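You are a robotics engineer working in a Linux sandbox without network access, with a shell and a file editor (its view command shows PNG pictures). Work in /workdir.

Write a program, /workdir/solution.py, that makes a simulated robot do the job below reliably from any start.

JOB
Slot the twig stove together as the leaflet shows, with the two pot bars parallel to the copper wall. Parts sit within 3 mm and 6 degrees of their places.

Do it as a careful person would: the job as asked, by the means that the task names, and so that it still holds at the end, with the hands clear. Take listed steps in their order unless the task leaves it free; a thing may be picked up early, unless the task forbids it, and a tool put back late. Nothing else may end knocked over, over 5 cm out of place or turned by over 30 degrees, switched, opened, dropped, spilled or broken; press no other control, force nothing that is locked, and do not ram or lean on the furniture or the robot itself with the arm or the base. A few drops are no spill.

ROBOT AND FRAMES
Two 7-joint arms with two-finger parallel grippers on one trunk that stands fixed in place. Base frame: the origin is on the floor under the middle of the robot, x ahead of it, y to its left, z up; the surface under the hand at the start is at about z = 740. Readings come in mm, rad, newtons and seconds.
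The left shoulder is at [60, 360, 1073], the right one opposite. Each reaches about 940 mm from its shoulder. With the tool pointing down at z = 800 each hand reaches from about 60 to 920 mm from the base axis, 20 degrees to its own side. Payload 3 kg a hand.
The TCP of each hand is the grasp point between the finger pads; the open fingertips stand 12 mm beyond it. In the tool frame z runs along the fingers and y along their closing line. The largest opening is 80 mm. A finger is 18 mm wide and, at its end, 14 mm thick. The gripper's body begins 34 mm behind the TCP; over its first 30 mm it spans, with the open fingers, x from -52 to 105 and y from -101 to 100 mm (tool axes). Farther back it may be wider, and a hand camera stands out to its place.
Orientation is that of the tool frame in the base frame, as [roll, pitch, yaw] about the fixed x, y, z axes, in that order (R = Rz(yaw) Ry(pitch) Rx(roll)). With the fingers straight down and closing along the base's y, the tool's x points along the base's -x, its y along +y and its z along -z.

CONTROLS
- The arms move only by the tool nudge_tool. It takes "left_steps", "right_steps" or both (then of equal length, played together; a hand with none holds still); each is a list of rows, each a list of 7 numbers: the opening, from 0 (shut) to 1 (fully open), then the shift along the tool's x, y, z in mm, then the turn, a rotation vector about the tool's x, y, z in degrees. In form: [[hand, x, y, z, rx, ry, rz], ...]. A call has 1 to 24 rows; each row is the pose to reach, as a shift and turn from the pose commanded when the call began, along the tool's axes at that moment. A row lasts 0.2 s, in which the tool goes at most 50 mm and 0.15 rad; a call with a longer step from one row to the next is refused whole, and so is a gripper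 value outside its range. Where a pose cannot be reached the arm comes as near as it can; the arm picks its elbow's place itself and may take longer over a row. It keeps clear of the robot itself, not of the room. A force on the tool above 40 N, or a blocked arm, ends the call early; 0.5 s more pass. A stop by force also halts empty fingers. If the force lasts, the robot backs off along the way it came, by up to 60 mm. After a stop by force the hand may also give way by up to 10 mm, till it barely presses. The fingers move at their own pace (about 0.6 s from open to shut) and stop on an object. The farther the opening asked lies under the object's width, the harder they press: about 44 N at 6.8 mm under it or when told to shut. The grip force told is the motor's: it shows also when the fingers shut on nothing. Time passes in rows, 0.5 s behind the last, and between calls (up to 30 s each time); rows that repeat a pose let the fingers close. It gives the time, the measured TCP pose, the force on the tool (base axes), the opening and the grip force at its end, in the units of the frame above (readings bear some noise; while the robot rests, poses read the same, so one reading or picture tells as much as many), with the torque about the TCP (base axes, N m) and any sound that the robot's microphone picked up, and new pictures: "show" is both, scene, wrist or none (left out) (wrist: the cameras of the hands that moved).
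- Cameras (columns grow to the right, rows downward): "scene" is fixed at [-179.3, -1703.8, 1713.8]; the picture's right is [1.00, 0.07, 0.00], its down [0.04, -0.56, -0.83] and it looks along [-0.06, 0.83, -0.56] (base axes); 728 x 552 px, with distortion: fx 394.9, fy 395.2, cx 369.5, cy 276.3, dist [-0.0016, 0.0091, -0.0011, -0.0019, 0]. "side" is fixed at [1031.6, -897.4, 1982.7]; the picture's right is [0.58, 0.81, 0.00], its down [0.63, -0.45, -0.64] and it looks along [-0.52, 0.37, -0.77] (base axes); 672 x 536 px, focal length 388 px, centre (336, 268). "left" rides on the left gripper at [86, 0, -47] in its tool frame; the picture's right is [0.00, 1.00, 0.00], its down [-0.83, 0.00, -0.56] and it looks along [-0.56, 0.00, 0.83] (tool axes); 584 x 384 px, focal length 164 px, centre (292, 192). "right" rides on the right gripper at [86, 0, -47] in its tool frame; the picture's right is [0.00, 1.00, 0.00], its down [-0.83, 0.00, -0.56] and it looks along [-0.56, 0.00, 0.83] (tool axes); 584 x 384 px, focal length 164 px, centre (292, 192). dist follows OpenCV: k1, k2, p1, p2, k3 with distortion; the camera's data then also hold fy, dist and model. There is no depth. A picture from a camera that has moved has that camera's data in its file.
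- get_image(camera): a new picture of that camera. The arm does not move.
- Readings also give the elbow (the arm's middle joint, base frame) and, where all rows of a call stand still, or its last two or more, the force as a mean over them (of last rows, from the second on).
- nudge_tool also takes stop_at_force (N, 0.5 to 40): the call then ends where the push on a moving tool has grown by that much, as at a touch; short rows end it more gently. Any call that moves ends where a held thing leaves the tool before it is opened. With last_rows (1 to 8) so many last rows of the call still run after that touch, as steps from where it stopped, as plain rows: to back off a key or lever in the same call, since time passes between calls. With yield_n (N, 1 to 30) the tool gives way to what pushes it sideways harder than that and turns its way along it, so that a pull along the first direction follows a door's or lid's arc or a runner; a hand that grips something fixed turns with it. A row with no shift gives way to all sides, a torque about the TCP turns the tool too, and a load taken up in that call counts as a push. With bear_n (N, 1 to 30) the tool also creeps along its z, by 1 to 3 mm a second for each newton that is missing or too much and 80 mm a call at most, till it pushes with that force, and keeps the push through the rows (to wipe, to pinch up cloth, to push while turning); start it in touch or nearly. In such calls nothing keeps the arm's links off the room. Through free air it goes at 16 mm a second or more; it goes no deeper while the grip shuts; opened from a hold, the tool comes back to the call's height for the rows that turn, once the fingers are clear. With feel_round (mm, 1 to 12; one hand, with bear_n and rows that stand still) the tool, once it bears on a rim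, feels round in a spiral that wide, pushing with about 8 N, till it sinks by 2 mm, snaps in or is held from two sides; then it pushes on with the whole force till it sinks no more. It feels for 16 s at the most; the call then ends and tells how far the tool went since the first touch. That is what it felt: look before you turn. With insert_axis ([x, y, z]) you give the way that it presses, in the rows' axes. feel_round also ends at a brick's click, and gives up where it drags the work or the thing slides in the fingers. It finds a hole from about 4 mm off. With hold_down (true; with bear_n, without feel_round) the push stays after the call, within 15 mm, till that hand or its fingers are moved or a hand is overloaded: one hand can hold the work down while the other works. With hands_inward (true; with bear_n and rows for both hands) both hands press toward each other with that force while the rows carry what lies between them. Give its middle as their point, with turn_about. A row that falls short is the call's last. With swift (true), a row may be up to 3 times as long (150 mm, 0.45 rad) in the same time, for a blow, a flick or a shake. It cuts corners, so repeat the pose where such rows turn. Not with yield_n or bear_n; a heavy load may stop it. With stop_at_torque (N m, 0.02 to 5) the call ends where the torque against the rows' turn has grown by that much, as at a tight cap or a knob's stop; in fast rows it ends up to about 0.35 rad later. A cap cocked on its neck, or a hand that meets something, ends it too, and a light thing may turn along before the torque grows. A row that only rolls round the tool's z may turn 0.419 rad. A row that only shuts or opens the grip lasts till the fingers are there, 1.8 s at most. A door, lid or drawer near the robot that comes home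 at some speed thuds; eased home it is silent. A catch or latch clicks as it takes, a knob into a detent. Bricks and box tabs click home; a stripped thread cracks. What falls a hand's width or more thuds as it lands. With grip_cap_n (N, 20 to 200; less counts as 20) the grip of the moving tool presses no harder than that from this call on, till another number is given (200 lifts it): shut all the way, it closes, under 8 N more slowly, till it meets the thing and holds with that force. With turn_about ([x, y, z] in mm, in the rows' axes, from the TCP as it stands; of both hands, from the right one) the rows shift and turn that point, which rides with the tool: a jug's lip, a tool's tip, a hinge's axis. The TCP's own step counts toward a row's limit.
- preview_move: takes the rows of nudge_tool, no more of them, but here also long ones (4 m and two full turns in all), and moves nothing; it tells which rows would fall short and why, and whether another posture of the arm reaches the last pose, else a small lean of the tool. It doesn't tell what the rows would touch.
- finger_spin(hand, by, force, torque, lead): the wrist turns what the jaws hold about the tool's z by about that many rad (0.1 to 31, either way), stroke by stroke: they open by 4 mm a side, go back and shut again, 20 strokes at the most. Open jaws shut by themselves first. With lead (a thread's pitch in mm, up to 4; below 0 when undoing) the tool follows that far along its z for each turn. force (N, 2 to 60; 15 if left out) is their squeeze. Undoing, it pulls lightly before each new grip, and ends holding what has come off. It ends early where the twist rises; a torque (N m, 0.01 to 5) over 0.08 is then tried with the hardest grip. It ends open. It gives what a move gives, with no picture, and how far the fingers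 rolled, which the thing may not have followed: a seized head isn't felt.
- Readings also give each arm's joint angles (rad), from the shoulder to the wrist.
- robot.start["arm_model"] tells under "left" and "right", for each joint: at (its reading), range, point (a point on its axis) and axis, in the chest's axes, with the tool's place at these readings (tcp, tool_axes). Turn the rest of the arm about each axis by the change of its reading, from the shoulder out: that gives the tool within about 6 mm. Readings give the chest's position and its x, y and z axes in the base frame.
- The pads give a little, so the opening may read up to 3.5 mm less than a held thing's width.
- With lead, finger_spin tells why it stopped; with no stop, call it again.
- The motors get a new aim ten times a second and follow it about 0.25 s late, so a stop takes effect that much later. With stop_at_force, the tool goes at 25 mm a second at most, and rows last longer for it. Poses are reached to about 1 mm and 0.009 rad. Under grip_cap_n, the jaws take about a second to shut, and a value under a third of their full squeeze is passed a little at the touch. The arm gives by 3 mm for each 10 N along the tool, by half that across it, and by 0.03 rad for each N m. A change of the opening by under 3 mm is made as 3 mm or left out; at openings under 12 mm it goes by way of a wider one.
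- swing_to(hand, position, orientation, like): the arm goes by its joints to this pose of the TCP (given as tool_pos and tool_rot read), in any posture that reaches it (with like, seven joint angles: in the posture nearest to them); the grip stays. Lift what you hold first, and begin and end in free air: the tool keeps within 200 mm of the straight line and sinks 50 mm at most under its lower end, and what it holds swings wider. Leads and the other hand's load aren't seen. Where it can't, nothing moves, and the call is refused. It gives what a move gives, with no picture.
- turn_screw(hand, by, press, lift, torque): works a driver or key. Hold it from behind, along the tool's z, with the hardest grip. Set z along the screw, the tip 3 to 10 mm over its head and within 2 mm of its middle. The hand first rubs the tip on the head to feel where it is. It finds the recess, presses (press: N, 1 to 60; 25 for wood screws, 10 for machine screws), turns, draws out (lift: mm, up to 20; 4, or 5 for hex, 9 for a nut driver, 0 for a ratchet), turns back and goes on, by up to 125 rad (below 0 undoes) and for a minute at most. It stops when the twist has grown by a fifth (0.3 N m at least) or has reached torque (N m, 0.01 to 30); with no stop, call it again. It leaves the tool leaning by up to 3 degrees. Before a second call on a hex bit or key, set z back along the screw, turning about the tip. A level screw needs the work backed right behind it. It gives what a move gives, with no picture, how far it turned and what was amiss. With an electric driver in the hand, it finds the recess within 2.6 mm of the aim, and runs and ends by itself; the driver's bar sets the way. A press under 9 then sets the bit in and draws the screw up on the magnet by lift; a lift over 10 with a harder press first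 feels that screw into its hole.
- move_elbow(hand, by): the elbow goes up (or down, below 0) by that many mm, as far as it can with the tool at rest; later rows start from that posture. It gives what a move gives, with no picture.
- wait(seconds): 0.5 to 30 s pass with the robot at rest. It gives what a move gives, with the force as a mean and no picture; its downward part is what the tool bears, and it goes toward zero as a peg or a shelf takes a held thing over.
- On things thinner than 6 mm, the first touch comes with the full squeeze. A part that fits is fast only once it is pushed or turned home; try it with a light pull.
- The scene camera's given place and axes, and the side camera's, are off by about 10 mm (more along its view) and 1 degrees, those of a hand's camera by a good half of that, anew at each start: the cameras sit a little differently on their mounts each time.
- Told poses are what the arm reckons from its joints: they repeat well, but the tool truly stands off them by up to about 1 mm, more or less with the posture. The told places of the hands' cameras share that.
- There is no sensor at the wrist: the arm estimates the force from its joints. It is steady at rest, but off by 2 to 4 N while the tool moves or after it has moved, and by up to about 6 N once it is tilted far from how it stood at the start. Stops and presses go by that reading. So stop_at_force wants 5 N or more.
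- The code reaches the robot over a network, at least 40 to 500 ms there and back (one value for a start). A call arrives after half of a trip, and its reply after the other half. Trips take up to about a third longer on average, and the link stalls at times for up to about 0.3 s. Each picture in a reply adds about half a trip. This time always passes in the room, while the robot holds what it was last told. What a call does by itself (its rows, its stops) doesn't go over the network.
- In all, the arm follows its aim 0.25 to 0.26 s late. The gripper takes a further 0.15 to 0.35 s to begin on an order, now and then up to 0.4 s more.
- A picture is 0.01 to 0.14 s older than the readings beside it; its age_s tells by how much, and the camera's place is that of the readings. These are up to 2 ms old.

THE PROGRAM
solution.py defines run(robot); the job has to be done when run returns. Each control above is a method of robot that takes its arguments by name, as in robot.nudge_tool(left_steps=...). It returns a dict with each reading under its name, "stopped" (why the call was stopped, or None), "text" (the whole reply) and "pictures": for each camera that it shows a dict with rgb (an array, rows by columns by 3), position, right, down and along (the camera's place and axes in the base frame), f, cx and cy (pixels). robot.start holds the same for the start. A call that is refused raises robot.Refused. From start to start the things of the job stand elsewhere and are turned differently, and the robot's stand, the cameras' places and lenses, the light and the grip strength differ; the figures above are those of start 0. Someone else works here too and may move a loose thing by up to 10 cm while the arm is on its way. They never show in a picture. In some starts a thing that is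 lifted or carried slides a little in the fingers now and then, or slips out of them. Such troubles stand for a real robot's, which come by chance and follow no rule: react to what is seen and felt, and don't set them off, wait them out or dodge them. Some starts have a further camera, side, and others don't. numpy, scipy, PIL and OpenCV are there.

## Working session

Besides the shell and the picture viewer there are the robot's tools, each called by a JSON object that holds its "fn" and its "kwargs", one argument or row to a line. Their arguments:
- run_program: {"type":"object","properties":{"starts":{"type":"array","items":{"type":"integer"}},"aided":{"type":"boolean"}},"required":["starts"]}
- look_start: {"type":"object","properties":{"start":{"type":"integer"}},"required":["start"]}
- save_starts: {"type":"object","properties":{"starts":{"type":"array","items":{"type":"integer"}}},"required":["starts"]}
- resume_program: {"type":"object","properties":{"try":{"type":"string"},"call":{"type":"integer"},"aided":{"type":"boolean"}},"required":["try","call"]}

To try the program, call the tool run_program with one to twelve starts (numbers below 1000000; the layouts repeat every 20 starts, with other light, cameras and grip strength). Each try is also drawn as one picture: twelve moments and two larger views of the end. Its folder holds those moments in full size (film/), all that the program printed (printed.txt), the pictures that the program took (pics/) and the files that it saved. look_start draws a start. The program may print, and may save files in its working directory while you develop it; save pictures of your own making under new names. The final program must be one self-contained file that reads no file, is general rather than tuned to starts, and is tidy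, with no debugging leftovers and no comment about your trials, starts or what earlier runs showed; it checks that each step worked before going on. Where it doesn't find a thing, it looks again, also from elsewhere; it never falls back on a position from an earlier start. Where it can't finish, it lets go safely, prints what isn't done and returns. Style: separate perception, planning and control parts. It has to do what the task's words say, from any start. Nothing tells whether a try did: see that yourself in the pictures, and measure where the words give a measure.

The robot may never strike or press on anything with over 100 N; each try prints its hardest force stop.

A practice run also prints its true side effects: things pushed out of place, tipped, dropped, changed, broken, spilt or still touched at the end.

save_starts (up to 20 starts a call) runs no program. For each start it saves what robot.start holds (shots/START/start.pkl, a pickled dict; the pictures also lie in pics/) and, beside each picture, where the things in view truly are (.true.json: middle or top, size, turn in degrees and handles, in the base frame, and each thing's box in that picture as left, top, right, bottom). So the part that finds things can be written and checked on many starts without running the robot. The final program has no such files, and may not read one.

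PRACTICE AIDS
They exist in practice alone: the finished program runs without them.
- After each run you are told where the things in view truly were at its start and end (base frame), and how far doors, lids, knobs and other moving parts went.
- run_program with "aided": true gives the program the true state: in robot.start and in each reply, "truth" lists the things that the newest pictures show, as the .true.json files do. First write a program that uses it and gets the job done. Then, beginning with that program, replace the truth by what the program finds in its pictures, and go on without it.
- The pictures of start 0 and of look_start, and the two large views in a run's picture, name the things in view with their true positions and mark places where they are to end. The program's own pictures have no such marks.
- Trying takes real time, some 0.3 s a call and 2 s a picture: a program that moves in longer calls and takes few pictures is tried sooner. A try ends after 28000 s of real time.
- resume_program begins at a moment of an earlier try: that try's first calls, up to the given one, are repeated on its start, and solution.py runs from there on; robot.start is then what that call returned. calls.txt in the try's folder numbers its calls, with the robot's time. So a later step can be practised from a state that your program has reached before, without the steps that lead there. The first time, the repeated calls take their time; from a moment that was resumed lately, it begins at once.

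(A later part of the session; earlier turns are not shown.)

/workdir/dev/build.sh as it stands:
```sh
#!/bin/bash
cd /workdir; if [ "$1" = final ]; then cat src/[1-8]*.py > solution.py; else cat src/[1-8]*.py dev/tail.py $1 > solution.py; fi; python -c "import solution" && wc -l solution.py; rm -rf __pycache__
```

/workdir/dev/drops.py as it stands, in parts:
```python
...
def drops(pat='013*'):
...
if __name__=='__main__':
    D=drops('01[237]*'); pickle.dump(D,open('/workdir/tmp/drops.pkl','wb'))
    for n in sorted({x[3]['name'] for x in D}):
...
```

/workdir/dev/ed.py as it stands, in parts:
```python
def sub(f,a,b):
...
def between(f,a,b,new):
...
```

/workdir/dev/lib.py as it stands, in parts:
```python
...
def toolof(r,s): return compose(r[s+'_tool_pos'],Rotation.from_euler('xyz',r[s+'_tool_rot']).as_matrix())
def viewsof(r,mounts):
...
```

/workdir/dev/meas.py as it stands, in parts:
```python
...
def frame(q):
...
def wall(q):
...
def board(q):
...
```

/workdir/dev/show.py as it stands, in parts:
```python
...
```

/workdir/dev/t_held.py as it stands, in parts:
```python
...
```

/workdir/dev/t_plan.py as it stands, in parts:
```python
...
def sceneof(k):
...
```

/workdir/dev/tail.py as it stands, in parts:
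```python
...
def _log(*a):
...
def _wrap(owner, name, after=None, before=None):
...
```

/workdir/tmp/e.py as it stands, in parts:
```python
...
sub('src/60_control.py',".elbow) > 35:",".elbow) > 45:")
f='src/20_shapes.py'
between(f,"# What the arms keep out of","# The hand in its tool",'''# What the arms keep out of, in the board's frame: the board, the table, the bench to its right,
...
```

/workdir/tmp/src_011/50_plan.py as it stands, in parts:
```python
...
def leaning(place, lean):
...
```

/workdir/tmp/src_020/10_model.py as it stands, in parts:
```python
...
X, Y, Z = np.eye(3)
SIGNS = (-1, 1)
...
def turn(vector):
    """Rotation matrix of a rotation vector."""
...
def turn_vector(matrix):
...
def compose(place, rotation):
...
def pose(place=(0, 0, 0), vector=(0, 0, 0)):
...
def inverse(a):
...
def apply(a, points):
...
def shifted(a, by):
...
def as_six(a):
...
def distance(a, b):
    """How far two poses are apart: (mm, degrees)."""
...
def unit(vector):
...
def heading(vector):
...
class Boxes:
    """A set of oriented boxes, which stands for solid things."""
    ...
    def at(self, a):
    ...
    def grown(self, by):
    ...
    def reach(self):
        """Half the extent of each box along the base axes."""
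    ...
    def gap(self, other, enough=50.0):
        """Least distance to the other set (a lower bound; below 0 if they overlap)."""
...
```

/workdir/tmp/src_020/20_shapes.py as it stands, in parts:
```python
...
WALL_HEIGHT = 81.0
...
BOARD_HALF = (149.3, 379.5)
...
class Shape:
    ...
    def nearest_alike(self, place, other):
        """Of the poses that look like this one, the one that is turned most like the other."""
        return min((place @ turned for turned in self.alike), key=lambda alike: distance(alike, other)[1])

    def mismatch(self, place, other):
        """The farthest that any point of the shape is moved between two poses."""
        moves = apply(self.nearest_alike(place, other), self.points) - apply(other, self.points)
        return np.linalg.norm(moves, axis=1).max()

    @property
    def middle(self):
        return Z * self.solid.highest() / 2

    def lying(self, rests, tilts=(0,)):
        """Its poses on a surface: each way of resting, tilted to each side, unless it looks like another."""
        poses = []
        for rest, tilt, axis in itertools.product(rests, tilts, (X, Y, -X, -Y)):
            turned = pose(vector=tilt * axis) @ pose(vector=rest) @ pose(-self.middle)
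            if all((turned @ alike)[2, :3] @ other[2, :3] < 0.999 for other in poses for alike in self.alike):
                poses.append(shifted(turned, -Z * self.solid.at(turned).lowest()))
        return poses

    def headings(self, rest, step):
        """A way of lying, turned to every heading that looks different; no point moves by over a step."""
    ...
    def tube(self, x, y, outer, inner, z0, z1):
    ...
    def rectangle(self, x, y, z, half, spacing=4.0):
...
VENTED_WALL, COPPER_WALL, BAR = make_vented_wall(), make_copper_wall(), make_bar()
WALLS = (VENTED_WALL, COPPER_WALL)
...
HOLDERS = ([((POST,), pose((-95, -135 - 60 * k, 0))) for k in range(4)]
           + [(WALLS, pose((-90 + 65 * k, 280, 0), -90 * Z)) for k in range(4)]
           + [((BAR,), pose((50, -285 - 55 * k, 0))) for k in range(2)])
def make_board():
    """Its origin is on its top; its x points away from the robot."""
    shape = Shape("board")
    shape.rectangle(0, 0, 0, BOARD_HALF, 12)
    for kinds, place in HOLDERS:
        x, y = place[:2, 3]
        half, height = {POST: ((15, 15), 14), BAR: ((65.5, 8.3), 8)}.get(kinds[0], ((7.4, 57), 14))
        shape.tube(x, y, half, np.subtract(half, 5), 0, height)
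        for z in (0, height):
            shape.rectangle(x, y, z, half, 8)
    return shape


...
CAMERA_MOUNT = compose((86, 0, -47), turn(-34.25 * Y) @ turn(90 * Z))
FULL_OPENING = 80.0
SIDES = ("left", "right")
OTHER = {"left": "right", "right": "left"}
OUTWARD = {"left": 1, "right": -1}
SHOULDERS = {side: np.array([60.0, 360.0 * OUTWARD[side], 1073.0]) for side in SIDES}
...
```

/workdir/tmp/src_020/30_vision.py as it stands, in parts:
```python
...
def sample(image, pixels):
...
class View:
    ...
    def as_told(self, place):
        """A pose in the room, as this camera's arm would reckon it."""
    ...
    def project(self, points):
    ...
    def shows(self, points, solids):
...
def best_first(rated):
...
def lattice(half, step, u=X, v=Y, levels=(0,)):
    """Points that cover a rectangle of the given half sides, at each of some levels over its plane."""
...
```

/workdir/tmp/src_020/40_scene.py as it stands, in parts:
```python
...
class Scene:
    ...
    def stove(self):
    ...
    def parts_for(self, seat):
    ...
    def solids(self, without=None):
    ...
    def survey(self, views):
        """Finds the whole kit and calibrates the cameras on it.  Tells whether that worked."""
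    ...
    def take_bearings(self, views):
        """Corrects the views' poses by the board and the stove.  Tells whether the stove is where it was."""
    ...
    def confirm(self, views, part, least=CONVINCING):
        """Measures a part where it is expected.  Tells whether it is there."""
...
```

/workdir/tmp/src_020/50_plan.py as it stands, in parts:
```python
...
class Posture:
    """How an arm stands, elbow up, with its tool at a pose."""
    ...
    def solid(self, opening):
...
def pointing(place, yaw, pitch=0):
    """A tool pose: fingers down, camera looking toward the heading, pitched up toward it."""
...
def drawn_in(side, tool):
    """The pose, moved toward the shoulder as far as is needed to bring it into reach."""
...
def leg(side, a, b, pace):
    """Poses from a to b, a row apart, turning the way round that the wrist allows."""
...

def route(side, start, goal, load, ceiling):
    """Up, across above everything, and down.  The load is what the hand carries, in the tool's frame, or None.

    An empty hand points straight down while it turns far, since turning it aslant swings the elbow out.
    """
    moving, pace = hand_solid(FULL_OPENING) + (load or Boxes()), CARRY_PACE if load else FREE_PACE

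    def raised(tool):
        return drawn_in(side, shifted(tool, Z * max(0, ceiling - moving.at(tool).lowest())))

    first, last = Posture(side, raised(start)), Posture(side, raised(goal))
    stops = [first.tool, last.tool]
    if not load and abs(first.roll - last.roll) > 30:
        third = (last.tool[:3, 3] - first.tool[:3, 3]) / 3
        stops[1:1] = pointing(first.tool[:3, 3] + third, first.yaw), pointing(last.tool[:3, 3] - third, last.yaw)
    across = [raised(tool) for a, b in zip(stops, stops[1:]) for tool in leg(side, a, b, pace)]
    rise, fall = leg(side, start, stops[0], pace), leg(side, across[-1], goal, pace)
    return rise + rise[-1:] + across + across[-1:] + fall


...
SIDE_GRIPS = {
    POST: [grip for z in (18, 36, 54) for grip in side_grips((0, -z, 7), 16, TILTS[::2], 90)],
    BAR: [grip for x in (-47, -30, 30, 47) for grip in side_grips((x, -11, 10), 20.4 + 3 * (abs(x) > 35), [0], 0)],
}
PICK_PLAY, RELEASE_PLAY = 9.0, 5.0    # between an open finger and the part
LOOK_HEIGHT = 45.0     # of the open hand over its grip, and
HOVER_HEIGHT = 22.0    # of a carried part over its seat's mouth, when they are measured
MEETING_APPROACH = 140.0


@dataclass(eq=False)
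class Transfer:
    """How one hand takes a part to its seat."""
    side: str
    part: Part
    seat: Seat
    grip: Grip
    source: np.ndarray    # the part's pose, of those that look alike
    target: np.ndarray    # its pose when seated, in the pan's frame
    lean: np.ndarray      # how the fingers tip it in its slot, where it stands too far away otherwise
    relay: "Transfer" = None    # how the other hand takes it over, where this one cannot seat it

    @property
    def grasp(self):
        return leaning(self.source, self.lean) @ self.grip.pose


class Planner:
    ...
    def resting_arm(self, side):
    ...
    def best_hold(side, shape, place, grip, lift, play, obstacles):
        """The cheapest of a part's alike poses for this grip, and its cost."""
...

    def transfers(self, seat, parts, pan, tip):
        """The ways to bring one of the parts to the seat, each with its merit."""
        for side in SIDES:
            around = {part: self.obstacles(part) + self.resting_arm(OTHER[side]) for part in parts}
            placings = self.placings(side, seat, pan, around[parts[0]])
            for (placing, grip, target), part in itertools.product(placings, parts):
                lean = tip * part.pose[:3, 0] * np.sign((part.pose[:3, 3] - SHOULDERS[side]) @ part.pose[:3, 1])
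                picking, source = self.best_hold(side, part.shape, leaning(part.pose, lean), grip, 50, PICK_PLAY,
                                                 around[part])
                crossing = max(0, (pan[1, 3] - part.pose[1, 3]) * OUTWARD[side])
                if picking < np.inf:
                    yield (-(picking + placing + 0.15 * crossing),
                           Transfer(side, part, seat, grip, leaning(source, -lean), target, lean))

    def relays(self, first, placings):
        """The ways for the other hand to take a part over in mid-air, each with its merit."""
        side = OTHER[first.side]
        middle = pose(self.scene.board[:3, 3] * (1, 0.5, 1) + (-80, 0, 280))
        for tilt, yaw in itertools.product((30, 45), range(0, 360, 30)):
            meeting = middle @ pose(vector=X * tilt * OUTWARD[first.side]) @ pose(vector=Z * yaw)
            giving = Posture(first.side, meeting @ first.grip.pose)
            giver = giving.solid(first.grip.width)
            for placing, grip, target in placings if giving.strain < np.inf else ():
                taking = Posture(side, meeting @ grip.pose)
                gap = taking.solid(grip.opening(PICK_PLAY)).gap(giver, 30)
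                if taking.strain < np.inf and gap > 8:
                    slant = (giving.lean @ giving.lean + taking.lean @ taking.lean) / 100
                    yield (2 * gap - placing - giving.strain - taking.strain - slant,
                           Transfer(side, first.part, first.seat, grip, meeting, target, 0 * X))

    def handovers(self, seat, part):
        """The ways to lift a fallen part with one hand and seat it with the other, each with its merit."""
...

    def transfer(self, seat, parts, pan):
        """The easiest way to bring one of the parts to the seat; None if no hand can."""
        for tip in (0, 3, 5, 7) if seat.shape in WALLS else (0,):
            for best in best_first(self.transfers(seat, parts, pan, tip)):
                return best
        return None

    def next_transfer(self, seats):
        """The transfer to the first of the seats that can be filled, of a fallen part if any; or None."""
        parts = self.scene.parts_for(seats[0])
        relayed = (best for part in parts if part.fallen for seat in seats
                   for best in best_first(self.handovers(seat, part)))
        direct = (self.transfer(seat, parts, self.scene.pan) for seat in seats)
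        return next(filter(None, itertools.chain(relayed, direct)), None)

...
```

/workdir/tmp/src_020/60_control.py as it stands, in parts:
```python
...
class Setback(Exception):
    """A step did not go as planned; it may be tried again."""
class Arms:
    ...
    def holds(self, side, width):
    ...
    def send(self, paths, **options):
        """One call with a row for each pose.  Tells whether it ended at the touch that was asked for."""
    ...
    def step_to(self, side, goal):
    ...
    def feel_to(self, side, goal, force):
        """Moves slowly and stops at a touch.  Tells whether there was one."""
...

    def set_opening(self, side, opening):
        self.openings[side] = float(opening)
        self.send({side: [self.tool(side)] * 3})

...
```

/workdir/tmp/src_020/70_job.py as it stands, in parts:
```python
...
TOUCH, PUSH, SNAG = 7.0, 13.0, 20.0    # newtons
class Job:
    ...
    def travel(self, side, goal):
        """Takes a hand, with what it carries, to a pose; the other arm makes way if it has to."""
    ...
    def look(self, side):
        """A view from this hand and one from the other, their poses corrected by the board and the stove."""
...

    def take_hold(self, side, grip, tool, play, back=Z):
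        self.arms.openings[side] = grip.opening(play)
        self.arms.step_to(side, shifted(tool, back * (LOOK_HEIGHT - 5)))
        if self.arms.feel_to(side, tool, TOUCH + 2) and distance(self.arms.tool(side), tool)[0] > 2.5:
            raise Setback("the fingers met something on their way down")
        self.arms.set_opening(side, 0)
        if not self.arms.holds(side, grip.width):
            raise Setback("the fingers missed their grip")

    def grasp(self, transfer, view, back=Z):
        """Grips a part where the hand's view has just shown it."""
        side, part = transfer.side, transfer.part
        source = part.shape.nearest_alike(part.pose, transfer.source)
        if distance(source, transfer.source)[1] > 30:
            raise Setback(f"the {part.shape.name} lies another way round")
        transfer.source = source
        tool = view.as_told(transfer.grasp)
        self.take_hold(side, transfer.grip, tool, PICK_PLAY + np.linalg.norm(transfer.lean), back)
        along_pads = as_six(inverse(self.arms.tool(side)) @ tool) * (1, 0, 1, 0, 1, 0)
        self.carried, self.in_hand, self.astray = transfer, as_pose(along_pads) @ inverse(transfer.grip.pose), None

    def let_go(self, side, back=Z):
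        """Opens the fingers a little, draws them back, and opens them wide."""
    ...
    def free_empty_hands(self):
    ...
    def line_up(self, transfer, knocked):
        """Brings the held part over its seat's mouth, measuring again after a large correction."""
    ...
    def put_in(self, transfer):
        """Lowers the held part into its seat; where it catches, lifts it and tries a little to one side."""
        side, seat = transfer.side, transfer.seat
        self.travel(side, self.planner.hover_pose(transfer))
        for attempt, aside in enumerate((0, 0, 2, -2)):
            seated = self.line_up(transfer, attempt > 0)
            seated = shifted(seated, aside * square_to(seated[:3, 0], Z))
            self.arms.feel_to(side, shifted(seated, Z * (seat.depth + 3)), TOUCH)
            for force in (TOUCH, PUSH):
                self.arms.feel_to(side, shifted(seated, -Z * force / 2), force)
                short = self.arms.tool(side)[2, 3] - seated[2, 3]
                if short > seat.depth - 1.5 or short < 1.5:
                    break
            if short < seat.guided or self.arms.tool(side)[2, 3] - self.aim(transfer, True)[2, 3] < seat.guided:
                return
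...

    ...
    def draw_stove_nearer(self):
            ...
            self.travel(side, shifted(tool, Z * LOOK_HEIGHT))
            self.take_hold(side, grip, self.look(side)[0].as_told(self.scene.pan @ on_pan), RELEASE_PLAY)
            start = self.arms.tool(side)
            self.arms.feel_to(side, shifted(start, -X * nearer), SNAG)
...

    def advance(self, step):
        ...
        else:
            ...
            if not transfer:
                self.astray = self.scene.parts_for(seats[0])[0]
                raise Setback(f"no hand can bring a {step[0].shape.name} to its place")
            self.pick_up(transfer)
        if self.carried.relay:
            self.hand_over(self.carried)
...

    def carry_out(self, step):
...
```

```bash
cd /workdir/dev; cat > t_slot.py <<'E'
from t_held import *
# rectified mean pictures of the empty holders at their top level
rows=[]
for idx,top,half in ((8,8,(75,16)),(5,14,(66,16)),(1,14,(22,22))):
    acc=[];
    for d in sorted(glob.glob('/workdir/runs/020*'))+sorted(glob.glob('/workdir/runs/013*')):
        for f in sorted(glob.glob(d+'/v*.pkl'))[8:]:
            r=L(f); s=sceneof(r); place=s.board@HOLDERS[idx][1]
            if any(np.linalg.norm(p.pose[:2,3]-place[:2,3])<40 for p in s.loose) or r['state']['carried']: continue
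            for k in r['pictures']:
                cam=toolof(r,k)@s.mounts[k].pose; dv=cam[:3,3]-place[:3,3]
                if np.linalg.norm(dv)>230 or unit(dv)[2]<.75: continue
                v=viewsof(r,s.mounts)[k]; s.take_bearings([v])
                g=np.moveaxis(np.mgrid[-half[0]:half[0]:.125,-half[1]:half[1]:.125,top:top+1][...,0],0,-1)
                if not v.shows(apply(place,g[::50,::50].reshape(-1,3)+Z),s.solids()+v.hands).all(): continue
                acc.append(sample(v.image,v.project(apply(place,g))[0]))
            if len(acc)>14: break
    im=np.median(acc,0).transpose(1,0,2); print(idx,len(acc))
    for ax,h in ((0,half[1]),(1,half[0])):
        n=im.shape[1-ax]//2; prof=np.take(im.sum(2),range(n-8,n+8),1-ax).mean(1-ax); gr=np.gradient(prof); m=len(gr)//2
        w=int(8*(h-(10 if idx!=1 else 9)))
        print('  edges',(m-w+gr[m-w:m].argmin())/8-h,(m+gr[m:m+w].argmax())/8-h)
    rows.append(np.pad(im,((0,4),(0,1200-im.shape[1]),(0,0))))
cv2.imwrite('/workdir/tmp/show.png',np.vstack(rows)[...,::-1].clip(0,255).astype('u1'))
E
OMP_NUM_THREADS=1 python t_slot.py
```

```text
8 14
  edges -3.375 3.75
  edges -60.625 60.75
5 15
  edges -2.75 2.5
  edges -52.0 52.5
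1 15
  edges -10.125 10.0
  edges -10.125 9.25
```

View /workdir/tmp/show.png

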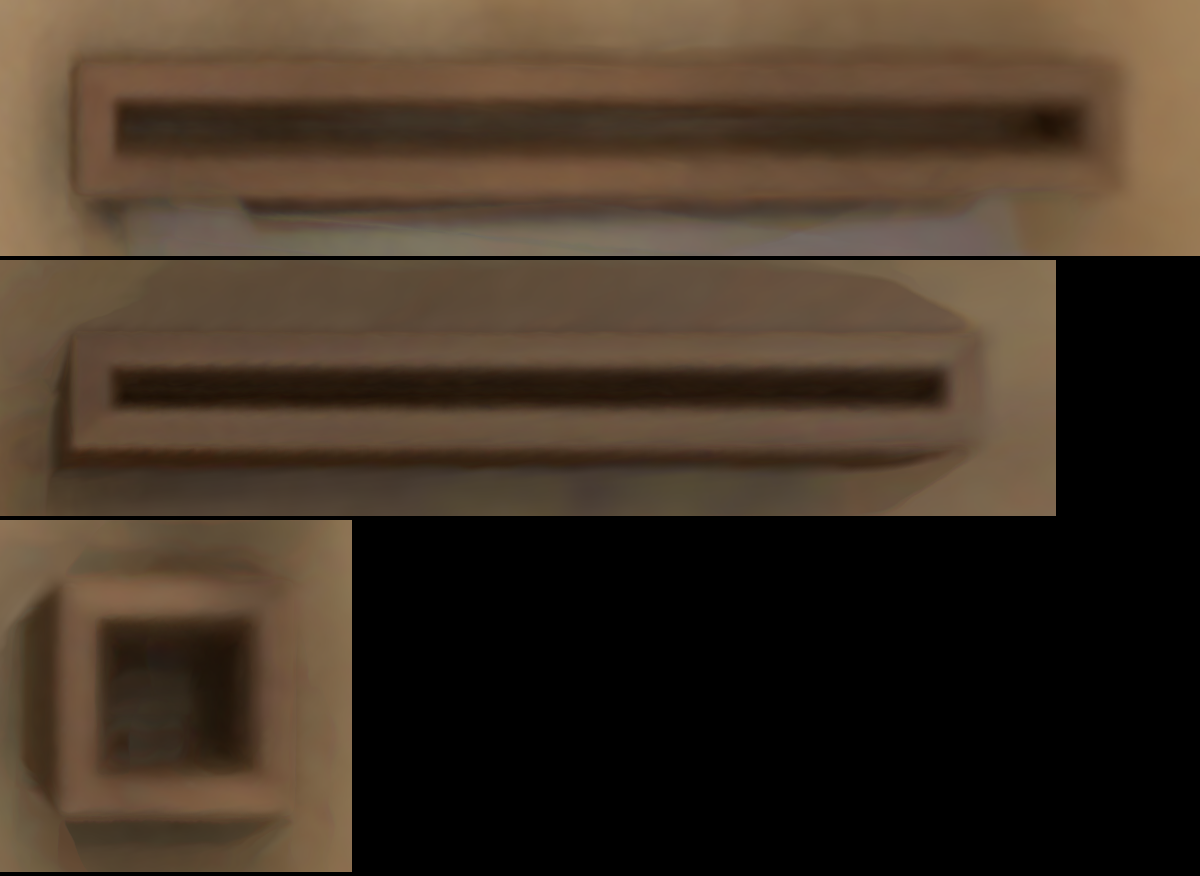

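```bash
cd /workdir/dev; export OMP_NUM_THREADS=1; cat t_survey.py; python t_survey.py '016*' | tail -14; python - <<'E'
from ed import *
sub('src/20_shapes.py','''        shape.tube(x, y, half, np.subtract(half, 5), 0, height)
        for z in (0, height):
            shape.rectangle(x, y, z, half, 8)
''','''        slot = np.subtract(half, 4.9)
        shape.tube(x, y, half, slot, 0, height)
        for z, rim in ((0, half), (height, half), (height, slot)):
            shape.rectangle(x, y, z, rim, 8)
''')
sub('dev/drops.py',"D=drops('01[237]*')","D=drops('01[2379]*')+drops('020*')")
E
python t_survey.py '016*' | tail -14; python drops.py
```

```text
import sys; sys.path.insert(0,'/workdir/dev')
from show import *
from multiprocessing import Pool
def one(d):
    s=Scene(); views=list(viewsof(L(d+'/v001.pkl'),s.mounts).values()); t=time.process_time()
    for v in views: spot_mount(v)
    m0=[m.pose for m in s.mounts.values()]
    s.board=spot_board(views); b0=s.board
    for n in range(2,6): views+=viewsof(L(d+f'/v{n:03d}.pkl'),s.mounts).values()
    ok=s.survey(views); t=time.process_time()-t
    if ok: pickle.dump({k:m.pose for k,m in s.mounts.items()},open(d+'/mounts.pkl','wb'))
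    sup=[np.mean([(lambda m:m.confirmed/m.in_view)(Match(v,v.tool,Boxes(),1.5)) for v in views[k::2]]) for k in (0,1)]
    return f"{d[14:]} {ok} t{t:.0f} spot {np.array([distance(a,m.pose)[0] for a,m in zip(m0,s.mounts.values())])} b0 {np.array(distance(b0,s.board))} board {as_six(s.board)[[0,1,5]]} pan {as_six(s.pan)[[0,1,5]] if ok else ''} pads {np.array(sup)} tools {max(distance(v.tool.pose,v.tool.prior)[0] for v in views):.1f}"
if __name__=='__main__':
    for l in Pool(2).imap(one,sorted(d for p in sys.argv[1:] for d in glob.glob('/workdir/runs/'+p))): print(l,flush=True)
016_start42 True t21 spot [1.78 1.32] b0 [6.46 0.08] board [728.15 -69.46  -0.07] pan [753.59 -69.51  -0.03] pads [1. 1.] tools 1.2
016_start43 True t22 spot [0.76 0.41] b0 [3.2  0.02] board [729.    29.98   0.  ] pan [753.97  29.58   0.08] pads [0.97 0.99] tools 0.8
016_start44 True t22 spot [1.36 1.79] b0 [8.74 2.02] board [578.92 -69.93   0.02] pan [604.18 -69.96   0.05] pads [1.   0.98] tools 0.6
016_start45 True t21 spot [0.73 0.87] b0 [3.14 0.14] board [628.86  79.73  -0.14] pan [654.    79.53  -0.1 ] pads [0.98 0.98] tools 1.0
016_start46 True t20 spot [1.69 1.22] b0 [4.01 0.08] board [628.63  30.03  -0.08] pan [654.02  30.23  -0.02] pads [0.99 0.99] tools 1.0
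016_start47 True t19 spot [1.08 0.64] b0 [1.48 0.04] board [678.81 -20.12   0.04] pan [704.15 -19.97   0.02] pads [0.97 1.  ] tools 1.1
016_start48 True t19 spot [1.57 1.83] b0 [3.63 2.02] board [628.37  80.44   0.02] pan [653.55  80.22   0.12] pads [0.97 0.98] tools 0.7
016_start49 True t19 spot [0.79 2.47] b0 [1.32 0.02] board [678.78 -69.49   0.02] pan [704.28 -69.37   0.04] pads [0.98 0.98] tools 1.0
016_start50 True t22 spot [0.34 1.37] b0 [5.59 0.04] board [678.53  30.27  -0.04] pan [703.7   30.03   0.01] pads [0.96 0.99] tools 0.5
016_start51 True t22 spot [0.88 1.23] b0 [7.65 0.07] board [728.63  29.18   0.07] pan [753.92  29.17   0.12] pads [0.99 0.95] tools 0.9
016_start52 True t23 spot [1.32 1.02] b0 [1.61 0.01] board [729.    79.75   0.  ] pan [754.28  79.79   0.02] pads [0.97 0.98] tools 0.9
016_start53 True t20 spot [1.09 0.79] b0 [2.98 0.03] board [628.79 -19.98  -0.03] pan [653.74 -20.39   0.03] pads [0.98 1.  ] tools 0.7
016_start42 True t19 spot [1.79 1.33] b0 [6.52 0.06] board [728.17 -69.52  -0.05] pan [753.59 -69.54  -0.03] pads [1. 1.] tools 1.1
016_start43 True t18 spot [0.76 0.42] b0 [3.21 0.01] board [729.    29.96   0.  ] pan [753.98  29.57   0.08] pads [0.97 0.99] tools 0.9
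016_start44 True t22 spot [1.35 1.8 ] b0 [8.7  2.02] board [578.96 -69.91   0.02] pan [604.18 -69.96   0.06] pads [1.   0.98] tools 0.6
016_start45 True t16 spot [0.75 0.88] b0 [3.13 0.14] board [628.86  79.74  -0.14] pan [654.03  79.52  -0.11] pads [0.98 0.98] tools 0.9
016_start46 True t20 spot [1.65 1.22] b0 [4.05 0.08] board [628.66  30.06  -0.07] pan [654.05  30.24  -0.03] pads [0.99 0.99] tools 0.9
016_start47 True t23 spot [1.11 0.66] b0 [1.44 0.04] board [678.87 -20.11   0.03] pan [704.17 -20.     0.01] pads [0.97 1.  ] tools 1.0
016_start48 True t20 spot [1.58 1.83] b0 [3.71 2.02] board [628.4   80.52   0.02] pan [653.58  80.24   0.11] pads [0.97 0.98] tools 0.7
016_start49 True t20 spot [0.77 2.48] b0 [1.33 0.02] board [678.8  -69.56   0.02] pan [704.31 -69.41   0.04] pads [0.98 0.98] tools 0.9
016_start50 True t23 spot [0.37 1.36] b0 [5.65 0.04] board [678.58  30.29  -0.04] pan [703.74  30.02   0.  ] pads [0.96 0.99] tools 0.5
016_start51 True t23 spot [0.87 1.22] b0 [7.65 0.08] board [728.64  29.21   0.08] pan [753.91  29.15   0.13] pads [0.99 0.95] tools 1.0
016_start52 True t19 spot [1.31 1.03] b0 [1.58 0.01] board [729.02  79.81   0.  ] pan [754.32  79.8    0.02] pads [0.97 0.98] tools 0.9
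016_start53 True t19 spot [1.1 0.8] b0 [3.06 0.03] board [628.88 -19.98  -0.03] pan [653.77 -20.41   0.03] pads [0.98 1.  ] tools 0.7
black fire basket [(1, 0, 766), (2, 0, 766), (3, 0, 766), (4, 0, 766), (5, 0, 766), (5, 0, 766), (6, 0, 766), (7, 0, 766), (9, 17, 775), (13, 0, 778), (27, 0, 778)]
black top frame [(-1, 13, 775), (-1, 0, 758), (-1, 0, 758), (-1, 0, 758), (6, 9, 768), (6, 0, 758), (7, 0, 758), (8, 4, 765), (9, 16, 775), (9, 20, 779), (10, 21, 781), (11, 180, 758), (12, 180, 758), (17, 0, 873)]
copper feed wall [(-1, 90, 764), (2, 89, 765), (3, 1, 790), (3, 3, 790), (7, 110, 755)]
grooved corner post [(-1, 0, 805), (0, 90, 757), (0, 90, 757), (1, 0, 805), (2, 0, 805), (2, 0, 805), (2, 0, 805), (2, 0, 805), (3, 0, 805), (3, 0, 805), (4, 0, 805), (6, 0, 805), (6, 0, 805), (7, 75, 771), (7, 0, 805), (8, 90, 757), (8, 90, 757), (8, 0, 805), (8, 0, 805), (10, 90, 757), (13, 0, 817), (16, 76, 772), (25, 0, 817)]
pot bar [(-1, 110, 756), (0, 90, 751), (0, 99, 768), (0, 90, 751), (0, 90, 751), (1, 0, 761), (4, 0, 761), (5, 0, 761), (5, 0, 761), (5, 0, 761), (6, 0, 761), (7, 0, 761), (7, 0, 761), (7, 0, 761), (8, 97, 762), (8, 90, 751), (19, 90, 823), (19, 90, 801)]
vented stove wall [(2, 2, 790), (2, 0, 790), (3, 0, 790), (4, 90, 750), (4, 3, 790), (4, 2, 790), (4, 3, 790), (6, 0, 790), (7, 46, 778), (8, 86, 764), (9, 85, 756)]
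```

```bash
cd /workdir/dev; export OMP_NUM_THREADS=1; timeout 570 python t_find.py | sed 's/_start/_/' | cut -c1-120
```

```text
012_21:33 copper wall tilt 90/90 True err 1.7 good [ 0.88 145.98] bad [ 0.56 161.76 230.89] t 8
012_38:35 top frame tilt 13/13 True err 1.3 good [ 0.87 260.9 ] bad [ 0.41 93.24 312.07] t 18
013_12:11 corner post tilt 90/90 True err 1.1 good [ 0.82 106.89] bad [ 0.73 108.62 9.82] t 7
013_12:23 corner post tilt 0/0 True err 0.8 good [ 0.65 111.87] bad [ 0.57 138.76 6.93] t 37
013_12:27 vented wall tilt 90/90 True err 1.2 good [ 0.84 185.69] bad [ 0.53 256.15 160.79] t 6
013_12:35 vented wall tilt 86/94 True err 0.5 good [ 0.84 144.99] bad [ 0.52 150.29 185.66] t 6
013_12:39 copper wall tilt 89/90 True err 76.2 good [0 0] bad [ 0.78 265.89 76.16] t 7
013_12:43 top frame tilt 16/16 True err 0.5 good [ 0.85 257.82] bad [ 0.39 276.62 5.39] t 19
013_14:12 corner post tilt 75/78 True err 4.1 good [ 0.47 118.55] bad [ 0.76 190.27 10.78] t 24
013_14:16 corner post tilt 90/75 True err 95.7 good [ 0.72 112.5 ] bad [ 0.78 128.9 95.66] t 28
013_14:28 vented wall tilt 46/45 True err 157.7 good [0 0] bad [ 0.59 186.65 157.71] t 27
013_14:36 copper wall tilt 110/99 True err 171.4 good [0 0] bad [ 0.79 188.16 171.43] t 39
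013_14:40 top frame tilt 9/9 True err 0.8 good [ 0.92 363.74] bad [ 0.29 175.65 205.8 ] t 5
013_14:44 pot bar tilt 97/93 True err 1.6 good [ 0.8 220.72] bad [ 0.66 142.07 160.55] t 8
013_6:15 corner post tilt 90/91 True err 0.8 good [ 0.83 113.37] bad [ 0.35 179.08 51.75] t 9
013_6:35 vented wall tilt 85/85 True err 0.4 good [ 0.89 179.54] bad [ 0.48 271.36 137.61] t 6
013_6:43 top frame tilt 20/46 True err 115.2 good [0 0] bad [ 0.54 247.49 115.22] t 32
013_6:51 pot bar tilt 90/96 True err 23.3 good [ 0.58 262.47] bad [ 0.8 243.85 23.31] t 28
013_9:23 corner post tilt 0/0 True err 1.6 good [ 0.72 76.77] bad [ 0.59 131.71 8.11] t 38
013_9:39 top frame tilt 21/21 True err 0.2 good [ 0.91 323.71] bad [ 0.38 315.21 10.32] t 5
013_9:43 pot bar tilt 0/3 True err 3.3 good [ 0.64 27.15] bad [0 0 0] t 0
013_9:47 pot bar tilt 0/3 True err 55.0 good [ 0.75 36.42] bad [ 0.88 73.17 55.03] t 0
017_13:10 corner post tilt 90/91 True err 1.5 good [ 0.84 152.56] bad [ 0.39 231.87 70.34] t 7
017_7:10 corner post tilt 90/90 True err 1.1 good [0 0] bad [ 0.79 168.73 9.17] t 8
019_13:10 pot bar tilt 90/91 True err 0.5 good [ 0.83 226.17] bad [ 0.42 246.48 12.56] t 8
019_13:16 pot bar tilt 99/97 True err 1.2 good [ 0.88 238.96] bad [ 0.46 201.89 17.3 ] t 7
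019_13:22 pot bar tilt 90/96 True err 2.0 good [ 0.86 240.59] bad [ 0.44 122.37 114.3 ] t 7
019_7:10 pot bar tilt 90/93 True err 0.9 good [ 0.89 304.45] bad [ 0.43 244.01 18.84] t 8
020_54:40 top frame tilt 180/46 True err 167.3 good [ 0.57 245.09] bad [ 0.66 240.31 167.28] t 29
020_55:46 top frame tilt 180/7 True err 7.3 good [ 0.6 260.97] bad [ 0.71 269.55 7.31] t 32
020_57:11 corner post tilt 76/76 True err 0.5 good [ 0.63 122.2 ] bad [ 0.65 120.36 8.73] t 38
020_58:43 pot bar tilt 90/36 True err 185.2 good [0 0] bad [ 0.8 85.02 185.24] t 27
020_61:7 fire basket tilt 17/18 True err 0.7 good [ 0.89 102.95] bad [ 0.22 75.43 70.81] t 1
020_64:49 pot bar tilt 90/94 True err 131.9 good [0 0] bad [ 0.76 108.44 131.88] t 49
020_64:53 pot bar tilt 110/121 True err 1.5 good [ 0.78 164.28] bad [ 0.58 141.64 215.4 ] t 24
```

```bash
cd /workdir; cat > /tmp/e.py <<'E'
import sys; sys.path.insert(0,'/workdir/dev')
from ed import *
sub('src/20_shapes.py','''FULL_OPENING = 80.0
''','''FULL_OPENING = 80.0
FINGERTIP, PAD_END = 12.3, 6.5    # from the TCP to the finger's end, and to the last spot where its pad bears well
''')
P='src/50_plan.py'
sub(P,'''def route(side, start, goal, load, ceiling):
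''','''def arc(hinge, a, b, point, rows=20):
    """Poses from a to b that lead a point of the tool round the hinge's x axis."""
    first, last = (complex(*apply(inverse(hinge) @ tool, point)[1:]) for tool in (a, b))
    turning = turn_vector(b[:3, :3] @ a[:3, :3].T)
    shares = np.arange(1, rows + 1) / rows
    return [compose(apply(hinge, (0, spot.real, spot.imag)), turn(share * turning) @ a[:3, :3]) @ pose(-point)
            for share, spot in zip(shares, first * (last / first) ** shares)]


def route(side, start, goal, load, ceiling):
''')
sub(P,'''MEETING_APPROACH = 140.0

''','''MEETING_APPROACH = 140.0
TIPPING_OPENING = 60.0


class Tipping(NamedTuple):
    """How one finger pushes a fallen wall against a holder, and then leads its free edge up."""
    pad: np.ndarray        # where the finger meets the edge, in the tool's frame
    behind: np.ndarray     # the tool's pose before the push
    beyond: np.ndarray     # and where the push is aimed

''')
sub(P,'''where this one cannot seat it
''','''where this one cannot seat it
    tipping: Tipping = None     # how a fallen wall is first stood up at the source
''')
sub(P,'''    def transfer(self, seat, parts, pan):
''','''    def stands(self, wall):
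        """Upright poses against the holders' sides, abreast of a fallen wall; their y points away from the holder."""
        for (kinds, place), yaw in itertools.product(HOLDERS, (0, 180)):
            holder = self.scene.board @ place @ pose(vector=Z * yaw)
            if wall.shape in kinds and abs(holder[:3, 0] @ wall.pose[:3, 0]) > 0.85:
                yield holder @ pose((np.clip(apply(inverse(holder), wall.middle)[0], -40, 40), 8.5, 0))

    def tippings(self, seat, wall, stand, edge):
        """The ways to stand a wall up and seat it, each with its merit.  The edge is given in the stand's frame."""
        obstacles = self.obstacles(wall)
        spots = (0, edge[1] + 12, max(1, edge[2] - 3)), (0, WALL_HEIGHT - 10, 19 if edge[2] > 8 else 1)
        for merit, transfer in self.transfers(seat, {wall: stand}, self.scene.pan, 0):
            slanted = leaning(transfer.grasp, -12 * stand[:3, 0])[:3, :3]
            pad = Y * np.sign(slanted[:, 1] @ stand[:3, 1]) * TIPPING_OPENING / 2 + Z * PAD_END
            tipping = Tipping(pad, *(compose(apply(stand, spot), slanted) @ pose(-pad) for spot in spots))
            posture = Posture(transfer.side, tipping.behind)
            if posture.strain < np.inf and posture.solid(TIPPING_OPENING).gap(obstacles) > 1.5:
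                yield merit - posture.strain, replace(transfer, tipping=tipping)

    def rescues(self, seat, part):
        """The ways to bring a fallen part to the seat, each with its merit."""
        yield from self.handovers(seat, part)
        for stand in self.stands(part):
            foot, edge = sorted(apply(inverse(stand) @ part.pose, (0 * Z, WALL_HEIGHT * Z)), key=Y.dot)
            if -4 < foot[1] < 25 and abs(edge[0]) < 25:
                yield from self.tippings(seat, part, stand, edge)

    def clearings(self, seat, part):
        """Shifts after which a fallen part could be taken: a wall's to a holder's side, any other's into the open."""
        for stand in self.stands(part):
            if any(self.tippings(seat, part, stand, (0, WALL_HEIGHT, 20))):
                points = apply(inverse(stand) @ part.pose, part.shape.points)
                yield stand[:3, :3] @ (-points[:, 0].mean(), 4 - points[:, 1].min(), 0)
        rest = self.scene.solids(part) + self.scene.stove.solid.at(self.scene.pan).grown(30)
        for shift in lattice(75, 15) if part.shape in SIDE_GRIPS else ():
            if part.shape.solid.at(shifted(part.pose, shift)).gap(rest) > 30:
                yield shift

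    def drags(self, seat, part):
        """The ways to slide a fallen part clear under shut fingers: the hand, the tool's pose and the shift."""
        rest, obstacles = self.scene.solids(part), self.obstacles(part)
        upward = max(part.pose[:3, :3].T, key=lambda axis: abs(axis[2]))
        for shift in sorted(self.clearings(seat, part), key=np.linalg.norm):
            way = shift + Z * max(0, -shift @ upward / upward[2])
            lane = [part.shape.solid.at(shifted(part.pose, share * way)) for share in np.linspace(0.1, 1, 10)]
            if (np.linalg.norm(shift) < 110 and sum(lane, Boxes()).gap(rest) > -3
                    and np.all(abs(apply(inverse(self.scene.board), part.middle + shift)[:2]) < BOARD_HALF)):
                rated = []
                for side, yaw in itertools.product(SIDES, range(0, 360, 30)):
                    tool = pointing(part.middle + Z * FINGERTIP, heading(shift) + yaw)
                    postures = [Posture(side, shifted(tool, by)) for by in (0, shift, Z * LOOK_HEIGHT)]
                    strain = max(posture.strain for posture in postures)
                    if strain < np.inf and all(posture.solid(0).gap(obstacles) > 0 for posture in postures):
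                        rated.append((-strain - 0.1 * abs(postures[0].roll), (side, tool, shift)))
                yield from best_first(rated)

    def transfer(self, seat, parts, pan):
''')
between(P,'''    def transfers(self, seat, parts, pan, tip):''','''    def relays(''','''    def transfers(self, seat, places, pan, tip):
        """The ways to bring one of the parts, each from its place, to the seat; with their merits."""
        for side in SIDES:
            around = {part: self.obstacles(part) + self.resting_arm(OTHER[side]) for part in places}
            placings = self.placings(side, seat, pan, next(iter(around.values())))
            for (placing, grip, target), (part, place) in itertools.product(placings, places.items()):
                lean = tip * place[:3, 0] * np.sign((place[:3, 3] - SHOULDERS[side]) @ place[:3, 1])
                picking, source = self.best_hold(side, part.shape, leaning(place, lean), grip, 50, PICK_PLAY,
                                                 around[part])
                crossing = max(0, (pan[1, 3] - place[1, 3]) * OUTWARD[side])
                if picking < np.inf:
                    yield (-(picking + placing + 0.15 * crossing),
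                           Transfer(side, part, seat, grip, leaning(source, -lean), target, lean))

''')
sub(P,'self.transfers(seat, parts, pan, tip)','self.transfers(seat, {part: part.pose for part in parts}, pan, tip)')
sub(P,'''        relayed = (best for part in parts if part.fallen for seat in seats
                   for best in best_first(self.handovers(seat, part)))
''','''        rescued = (best for part in parts if part.fallen for seat in seats
                   for best in best_first(self.rescues(seat, part)))
''')
sub(P,'chain(relayed, direct)','chain(rescued, direct)')
sub('src/40_scene.py','''    @property
    def fallen(self):
''','''    @property
    def middle(self):
        return apply(self.pose, self.shape.middle)

    @property
    def fallen(self):
''')
sub('src/60_control.py','''    def set_opening(self''','''    def wipe_to(self, side, goal, force):
        self.send({side: leg(side, self.tool(side), goal, 5)}, bear_n=force)

    def set_opening(self''')
J='src/70_job.py'
between(J,'''    def take_hold(self''','''        along_pads =''','''    def reach(self, side, tool, opening, back=Z):
        self.arms.openings[side] = opening
        self.arms.step_to(side, shifted(tool, back * (LOOK_HEIGHT - 5)))
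        if self.arms.feel_to(side, tool, TOUCH + 2) and distance(self.arms.tool(side), tool)[0] > 2.5:
            raise Setback("the fingers met something on their way down")

    def shut(self, side, grip):
        self.arms.set_opening(side, 0)
        if not self.arms.holds(side, grip.width):
            raise Setback("the fingers missed their grip")

    def tip_up(self, transfer, view):
        side, tipping, tool = transfer.side, transfer.tipping, view.as_told(transfer.grasp)
        self.reach(side, view.as_told(tipping.behind), TIPPING_OPENING)
        if not self.arms.feel_to(side, view.as_told(tipping.beyond), TOUCH):
            raise Setback("the fallen wall did not come up against the holder")
        path = arc(view.as_told(transfer.source), self.arms.tool(side), shifted(tool, Z * 5), tipping.pad)
        if self.arms.send({side: path + [tool]}, stop_at_force=SNAG + TOUCH):
            raise Setback("the fallen wall is caught")

    def drag(self, part, side, tool, shift):
        """Presses the shut fingers on a fallen part and slides it along."""
        self.travel(side, shifted(tool, Z * LOOK_HEIGHT))
        views = self.look(side)
        if self.scene.confirm(views, part):
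            self.arms.set_opening(side, 0)
            if self.arms.feel_to(side, shifted(views[0].as_told(tool), -Z * 6), TOUCH):
                self.arms.wipe_to(side, shifted(self.arms.tool(side), shift), TOUCH)
            self.let_go(side)

    def grasp(self, transfer, view, back=Z):
        """Grips a part where the hand's view has just shown it."""
        side, part = transfer.side, transfer.part
        if transfer.tipping:
            self.tip_up(transfer, view)
        else:
            source = part.shape.nearest_alike(part.pose, transfer.source)
            if distance(source, transfer.source)[1] > 30:
                raise Setback(f"the {part.shape.name} lies another way round")
            transfer.source = source
            opening = transfer.grip.opening(PICK_PLAY + np.linalg.norm(transfer.lean))
            self.reach(side, view.as_told(transfer.grasp), opening, back)
        self.shut(side, transfer.grip)
''')
sub(J,'inverse(self.arms.tool(side)) @ tool) * (1, 0','inverse(self.arms.tool(side)) @ view.as_told(transfer.grasp)) * (1, 0')
sub(J,'''            self.take_hold(side, grip, self.look(side)[0].as_told(self.scene.pan @ on_pan), RELEASE_PLAY)
''','''            self.reach(side, self.look(side)[0].as_told(self.scene.pan @ on_pan), grip.opening(RELEASE_PLAY))
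            self.shut(side, grip)
''')
sub(J,'''                self.astray = self.scene.parts_for(seats[0])[0]
''','''                self.astray = self.scene.parts_for(seats[0])[0]
                for drag in itertools.islice(self.planner.drags(seats[0], self.astray), 1):
                    self.drag(self.astray, *drag)
''')
sub(J,'self.line_up(transfer, attempt > 0)','self.line_up(transfer, bool(attempt or transfer.tipping))')
E
python /tmp/e.py; dev/build.sh final; cat dev/t_lying.py; cat dev/exp5.py
```

```text
1898 solution.py
import sys; sys.path.insert(0,'/workdir/dev')
from t_held import *
from multiprocessing import Pool
FS=[sorted(glob.glob(d+'/v*.pkl'))[6] for d in sorted(glob.glob('/workdir/runs/01[12]*'))]
def case(SH,k,last=False):
    rng=np.random.default_rng(k); s=sceneof(L(FS[k%len(FS)])); P=Planner(s); steps=leaflet_steps()
    if s.pan[0,3]>780: s.pan=shifted(s.pan,-40*X)
    step=next(x for x in steps if x[0].shape is SH)
    for seat in [x for st in steps[:steps.index(step)] for x in st]+step[:len(step)-1 if last else rng.integers(len(step))]:
        s.filled.append(seat); s.loose.remove(s.parts_for(seat)[0])
    part=s.parts_for(step[0])[0]; src=part.pose[:3,3]
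    for _ in range(500):
        c=src+(s.pan[:3,3]-src)*rng.uniform(0,1)+rng.normal(size=3)*(40,40,0); c[2]=s.board[2,3]
        way=SH.lying([UPRIGHT],[rng.uniform(0,20)])[0] if SH is FRAME else SH.lying([ON_ITS_SIDE])[0]
        p=pose(c,Z*rng.uniform(0,360))@way
        if SH.solid.at(p).gap(s.solids(part))>0: break
    part.pose=p
    return s,P,part,s.open_among(step)
def one(k):
    s,P,part,seats=case(SH,k,True); t0=time.process_time()
    ts=[P.transfer(seat,[part],s.pan) for seat in seats]
    pick=[(side[0],g.cost) for side in SIDES for g in ANY[SH] if P.best_hold(side,SH,part.pose,g,50,6,P.obstacles(part))[0]<np.inf]
    return k,(part.pose[:3,3]-s.board[:3,3]).round(),round(s.board[0,3]),round(heading(part.pose[:3,2])),[t and (t.side[0],t.grip.cost) for t in ts],len(pick)
if __name__=='__main__':
    SH={'post':POST,'frame':FRAME,'basket':BASKET,'bar':BAR,'copper':COPPER_WALL}[sys.argv[1]]
    GRIPS[POST]=[g for s in SIGNS for g in grips_at((-8*s,0,88),16,s*np.arange(20,81,10),cost=60)]
    ANY=dict(GRIPS); ANY[POST]=[g for s in SIGNS for z in (20,50,88) for g in grips_at((-8*s,0,z),16,s*np.arange(30,151,15))]
    R=Pool(2).map(one,range(int(sys.argv[2])))
    for r in sorted(R,key=lambda r:r[3]):
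        if len(sys.argv)>3: print(*r)
    print(np.mean([any(r[4]) for r in R]),np.mean([r[5]>0 for r in R]))


def _drop(job, t, k):
    side = t.side; A = job.arms
    path = job.path_to(side, job.planner.hover_pose(t))[:k + 2]
    origin = inverse(A.tool(side)); A.pressing.clear()
    rows = [[(min(80, t.grip.width + 5) if i >= len(path) - 2 else 0) / 80, *as_six(origin @ p).tolist()] for i, p in enumerate(path)]
    A.call(A.robot.nudge_tool, **{side + '_steps': rows})
    _log('DROP', t.part.shape.name, k, (A.tool(side) @ job.in_hand)[:3, 3])

def _assemble(job):
    job.survey()
    rng = np.random.default_rng(int(abs(job.arms.robot.start['left_tool_pos'][0] * 1000)))
    S = job.scene
    high = Boxes.highest
    Boxes.highest = lambda b: max(high(b), 871) if len(b.centres) > 60 else high(b)
    done = []
    for seat in job.seats:
        try:
            t = job.planner.transfer(seat, [p for p in S.parts_for(seat) if p not in done], S.pan)
            done.append(t.part)
            job.post_lookout = lambda t: None
            job.pick_up(t)
            _drop(job, t, rng.integers(2, 11))
            job.let_go(t.side)
            views = job.look_round(t.part.pose)
            if not S.find(views, t.part, [seat], t.part.pose, NEARBY): S.loose.remove(t.part)
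            job.astray = None
        except Exception as e:
            _log('EXC', repr(e))
            job.free_empty_hands(); job.astray = None
Job.assemble = _assemble
```

```bash
cd /workdir; cat > dev/exp11.py <<'E'


_rng = []
_done = []
_KINDS = (*WALLS, BAR)
_pick = Job.pick_up
def _pick_and_drop(job, t):
    _pick(job, t)
    A, side = job.arms, t.side
    if not _rng: _rng.append(np.random.default_rng(int(abs(A.robot.start['left_tool_pos'][0] * 1000))))
    r = _rng[0]
    if t.part.shape in _KINDS and t.part not in _done and not (t.relay or t.tipping):
        _done.append(t.part)
        tool = A.tool(side)
        goal = leaning(shifted(tool, Z * r.uniform(15, 70) + tool[:3, 1] * r.choice(SIGNS) * r.uniform(3, 6)), tool[:3, 0] * r.uniform(-4, 4))
        A.step_to(side, drawn_in(side, goal))
        A.set_opening(side, t.grip.width + 6)
        A.step_to(side, drawn_in(side, shifted(goal, 30 * Z))); A.set_opening(side, 0)
        _log('DROP', t.part.shape.name, 0, (A.tool(side) @ job.in_hand)[:3, 3])
        raise Setback('injected')
Job.pick_up = _pick_and_drop
def _assemble(job):
    job.survey()
    for step in job.steps:
        try: job.carry_out(step)
        except Setback as e:
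            _log('SETBACK GAVE UP', e); job.free_empty_hands(); job.astray = None
            if job.carried: raise
Job.assemble = _assemble
_wrap(Job, 'drag', None, lambda j, part, side, tool, shift: _log('PLAN DRAG', part.shape.name, side, shift))
_wrap(Job, 'tip_up', None, lambda j, t, v: _log('PLAN TIP', as_six(t.source)))
_wrap(Job, 'hand_over', None, lambda j, t: _log('PLAN RELAY'))
_wrap(Planner, 'next_transfer')
_print = print
def print(*a, **k):
    if k or not a[0].startswith('Setback'): _print(*a, **k)
SPARE_TRIES = 9
E
dev/build.sh dev/exp11.py
```

```text
1996 solution.py
```

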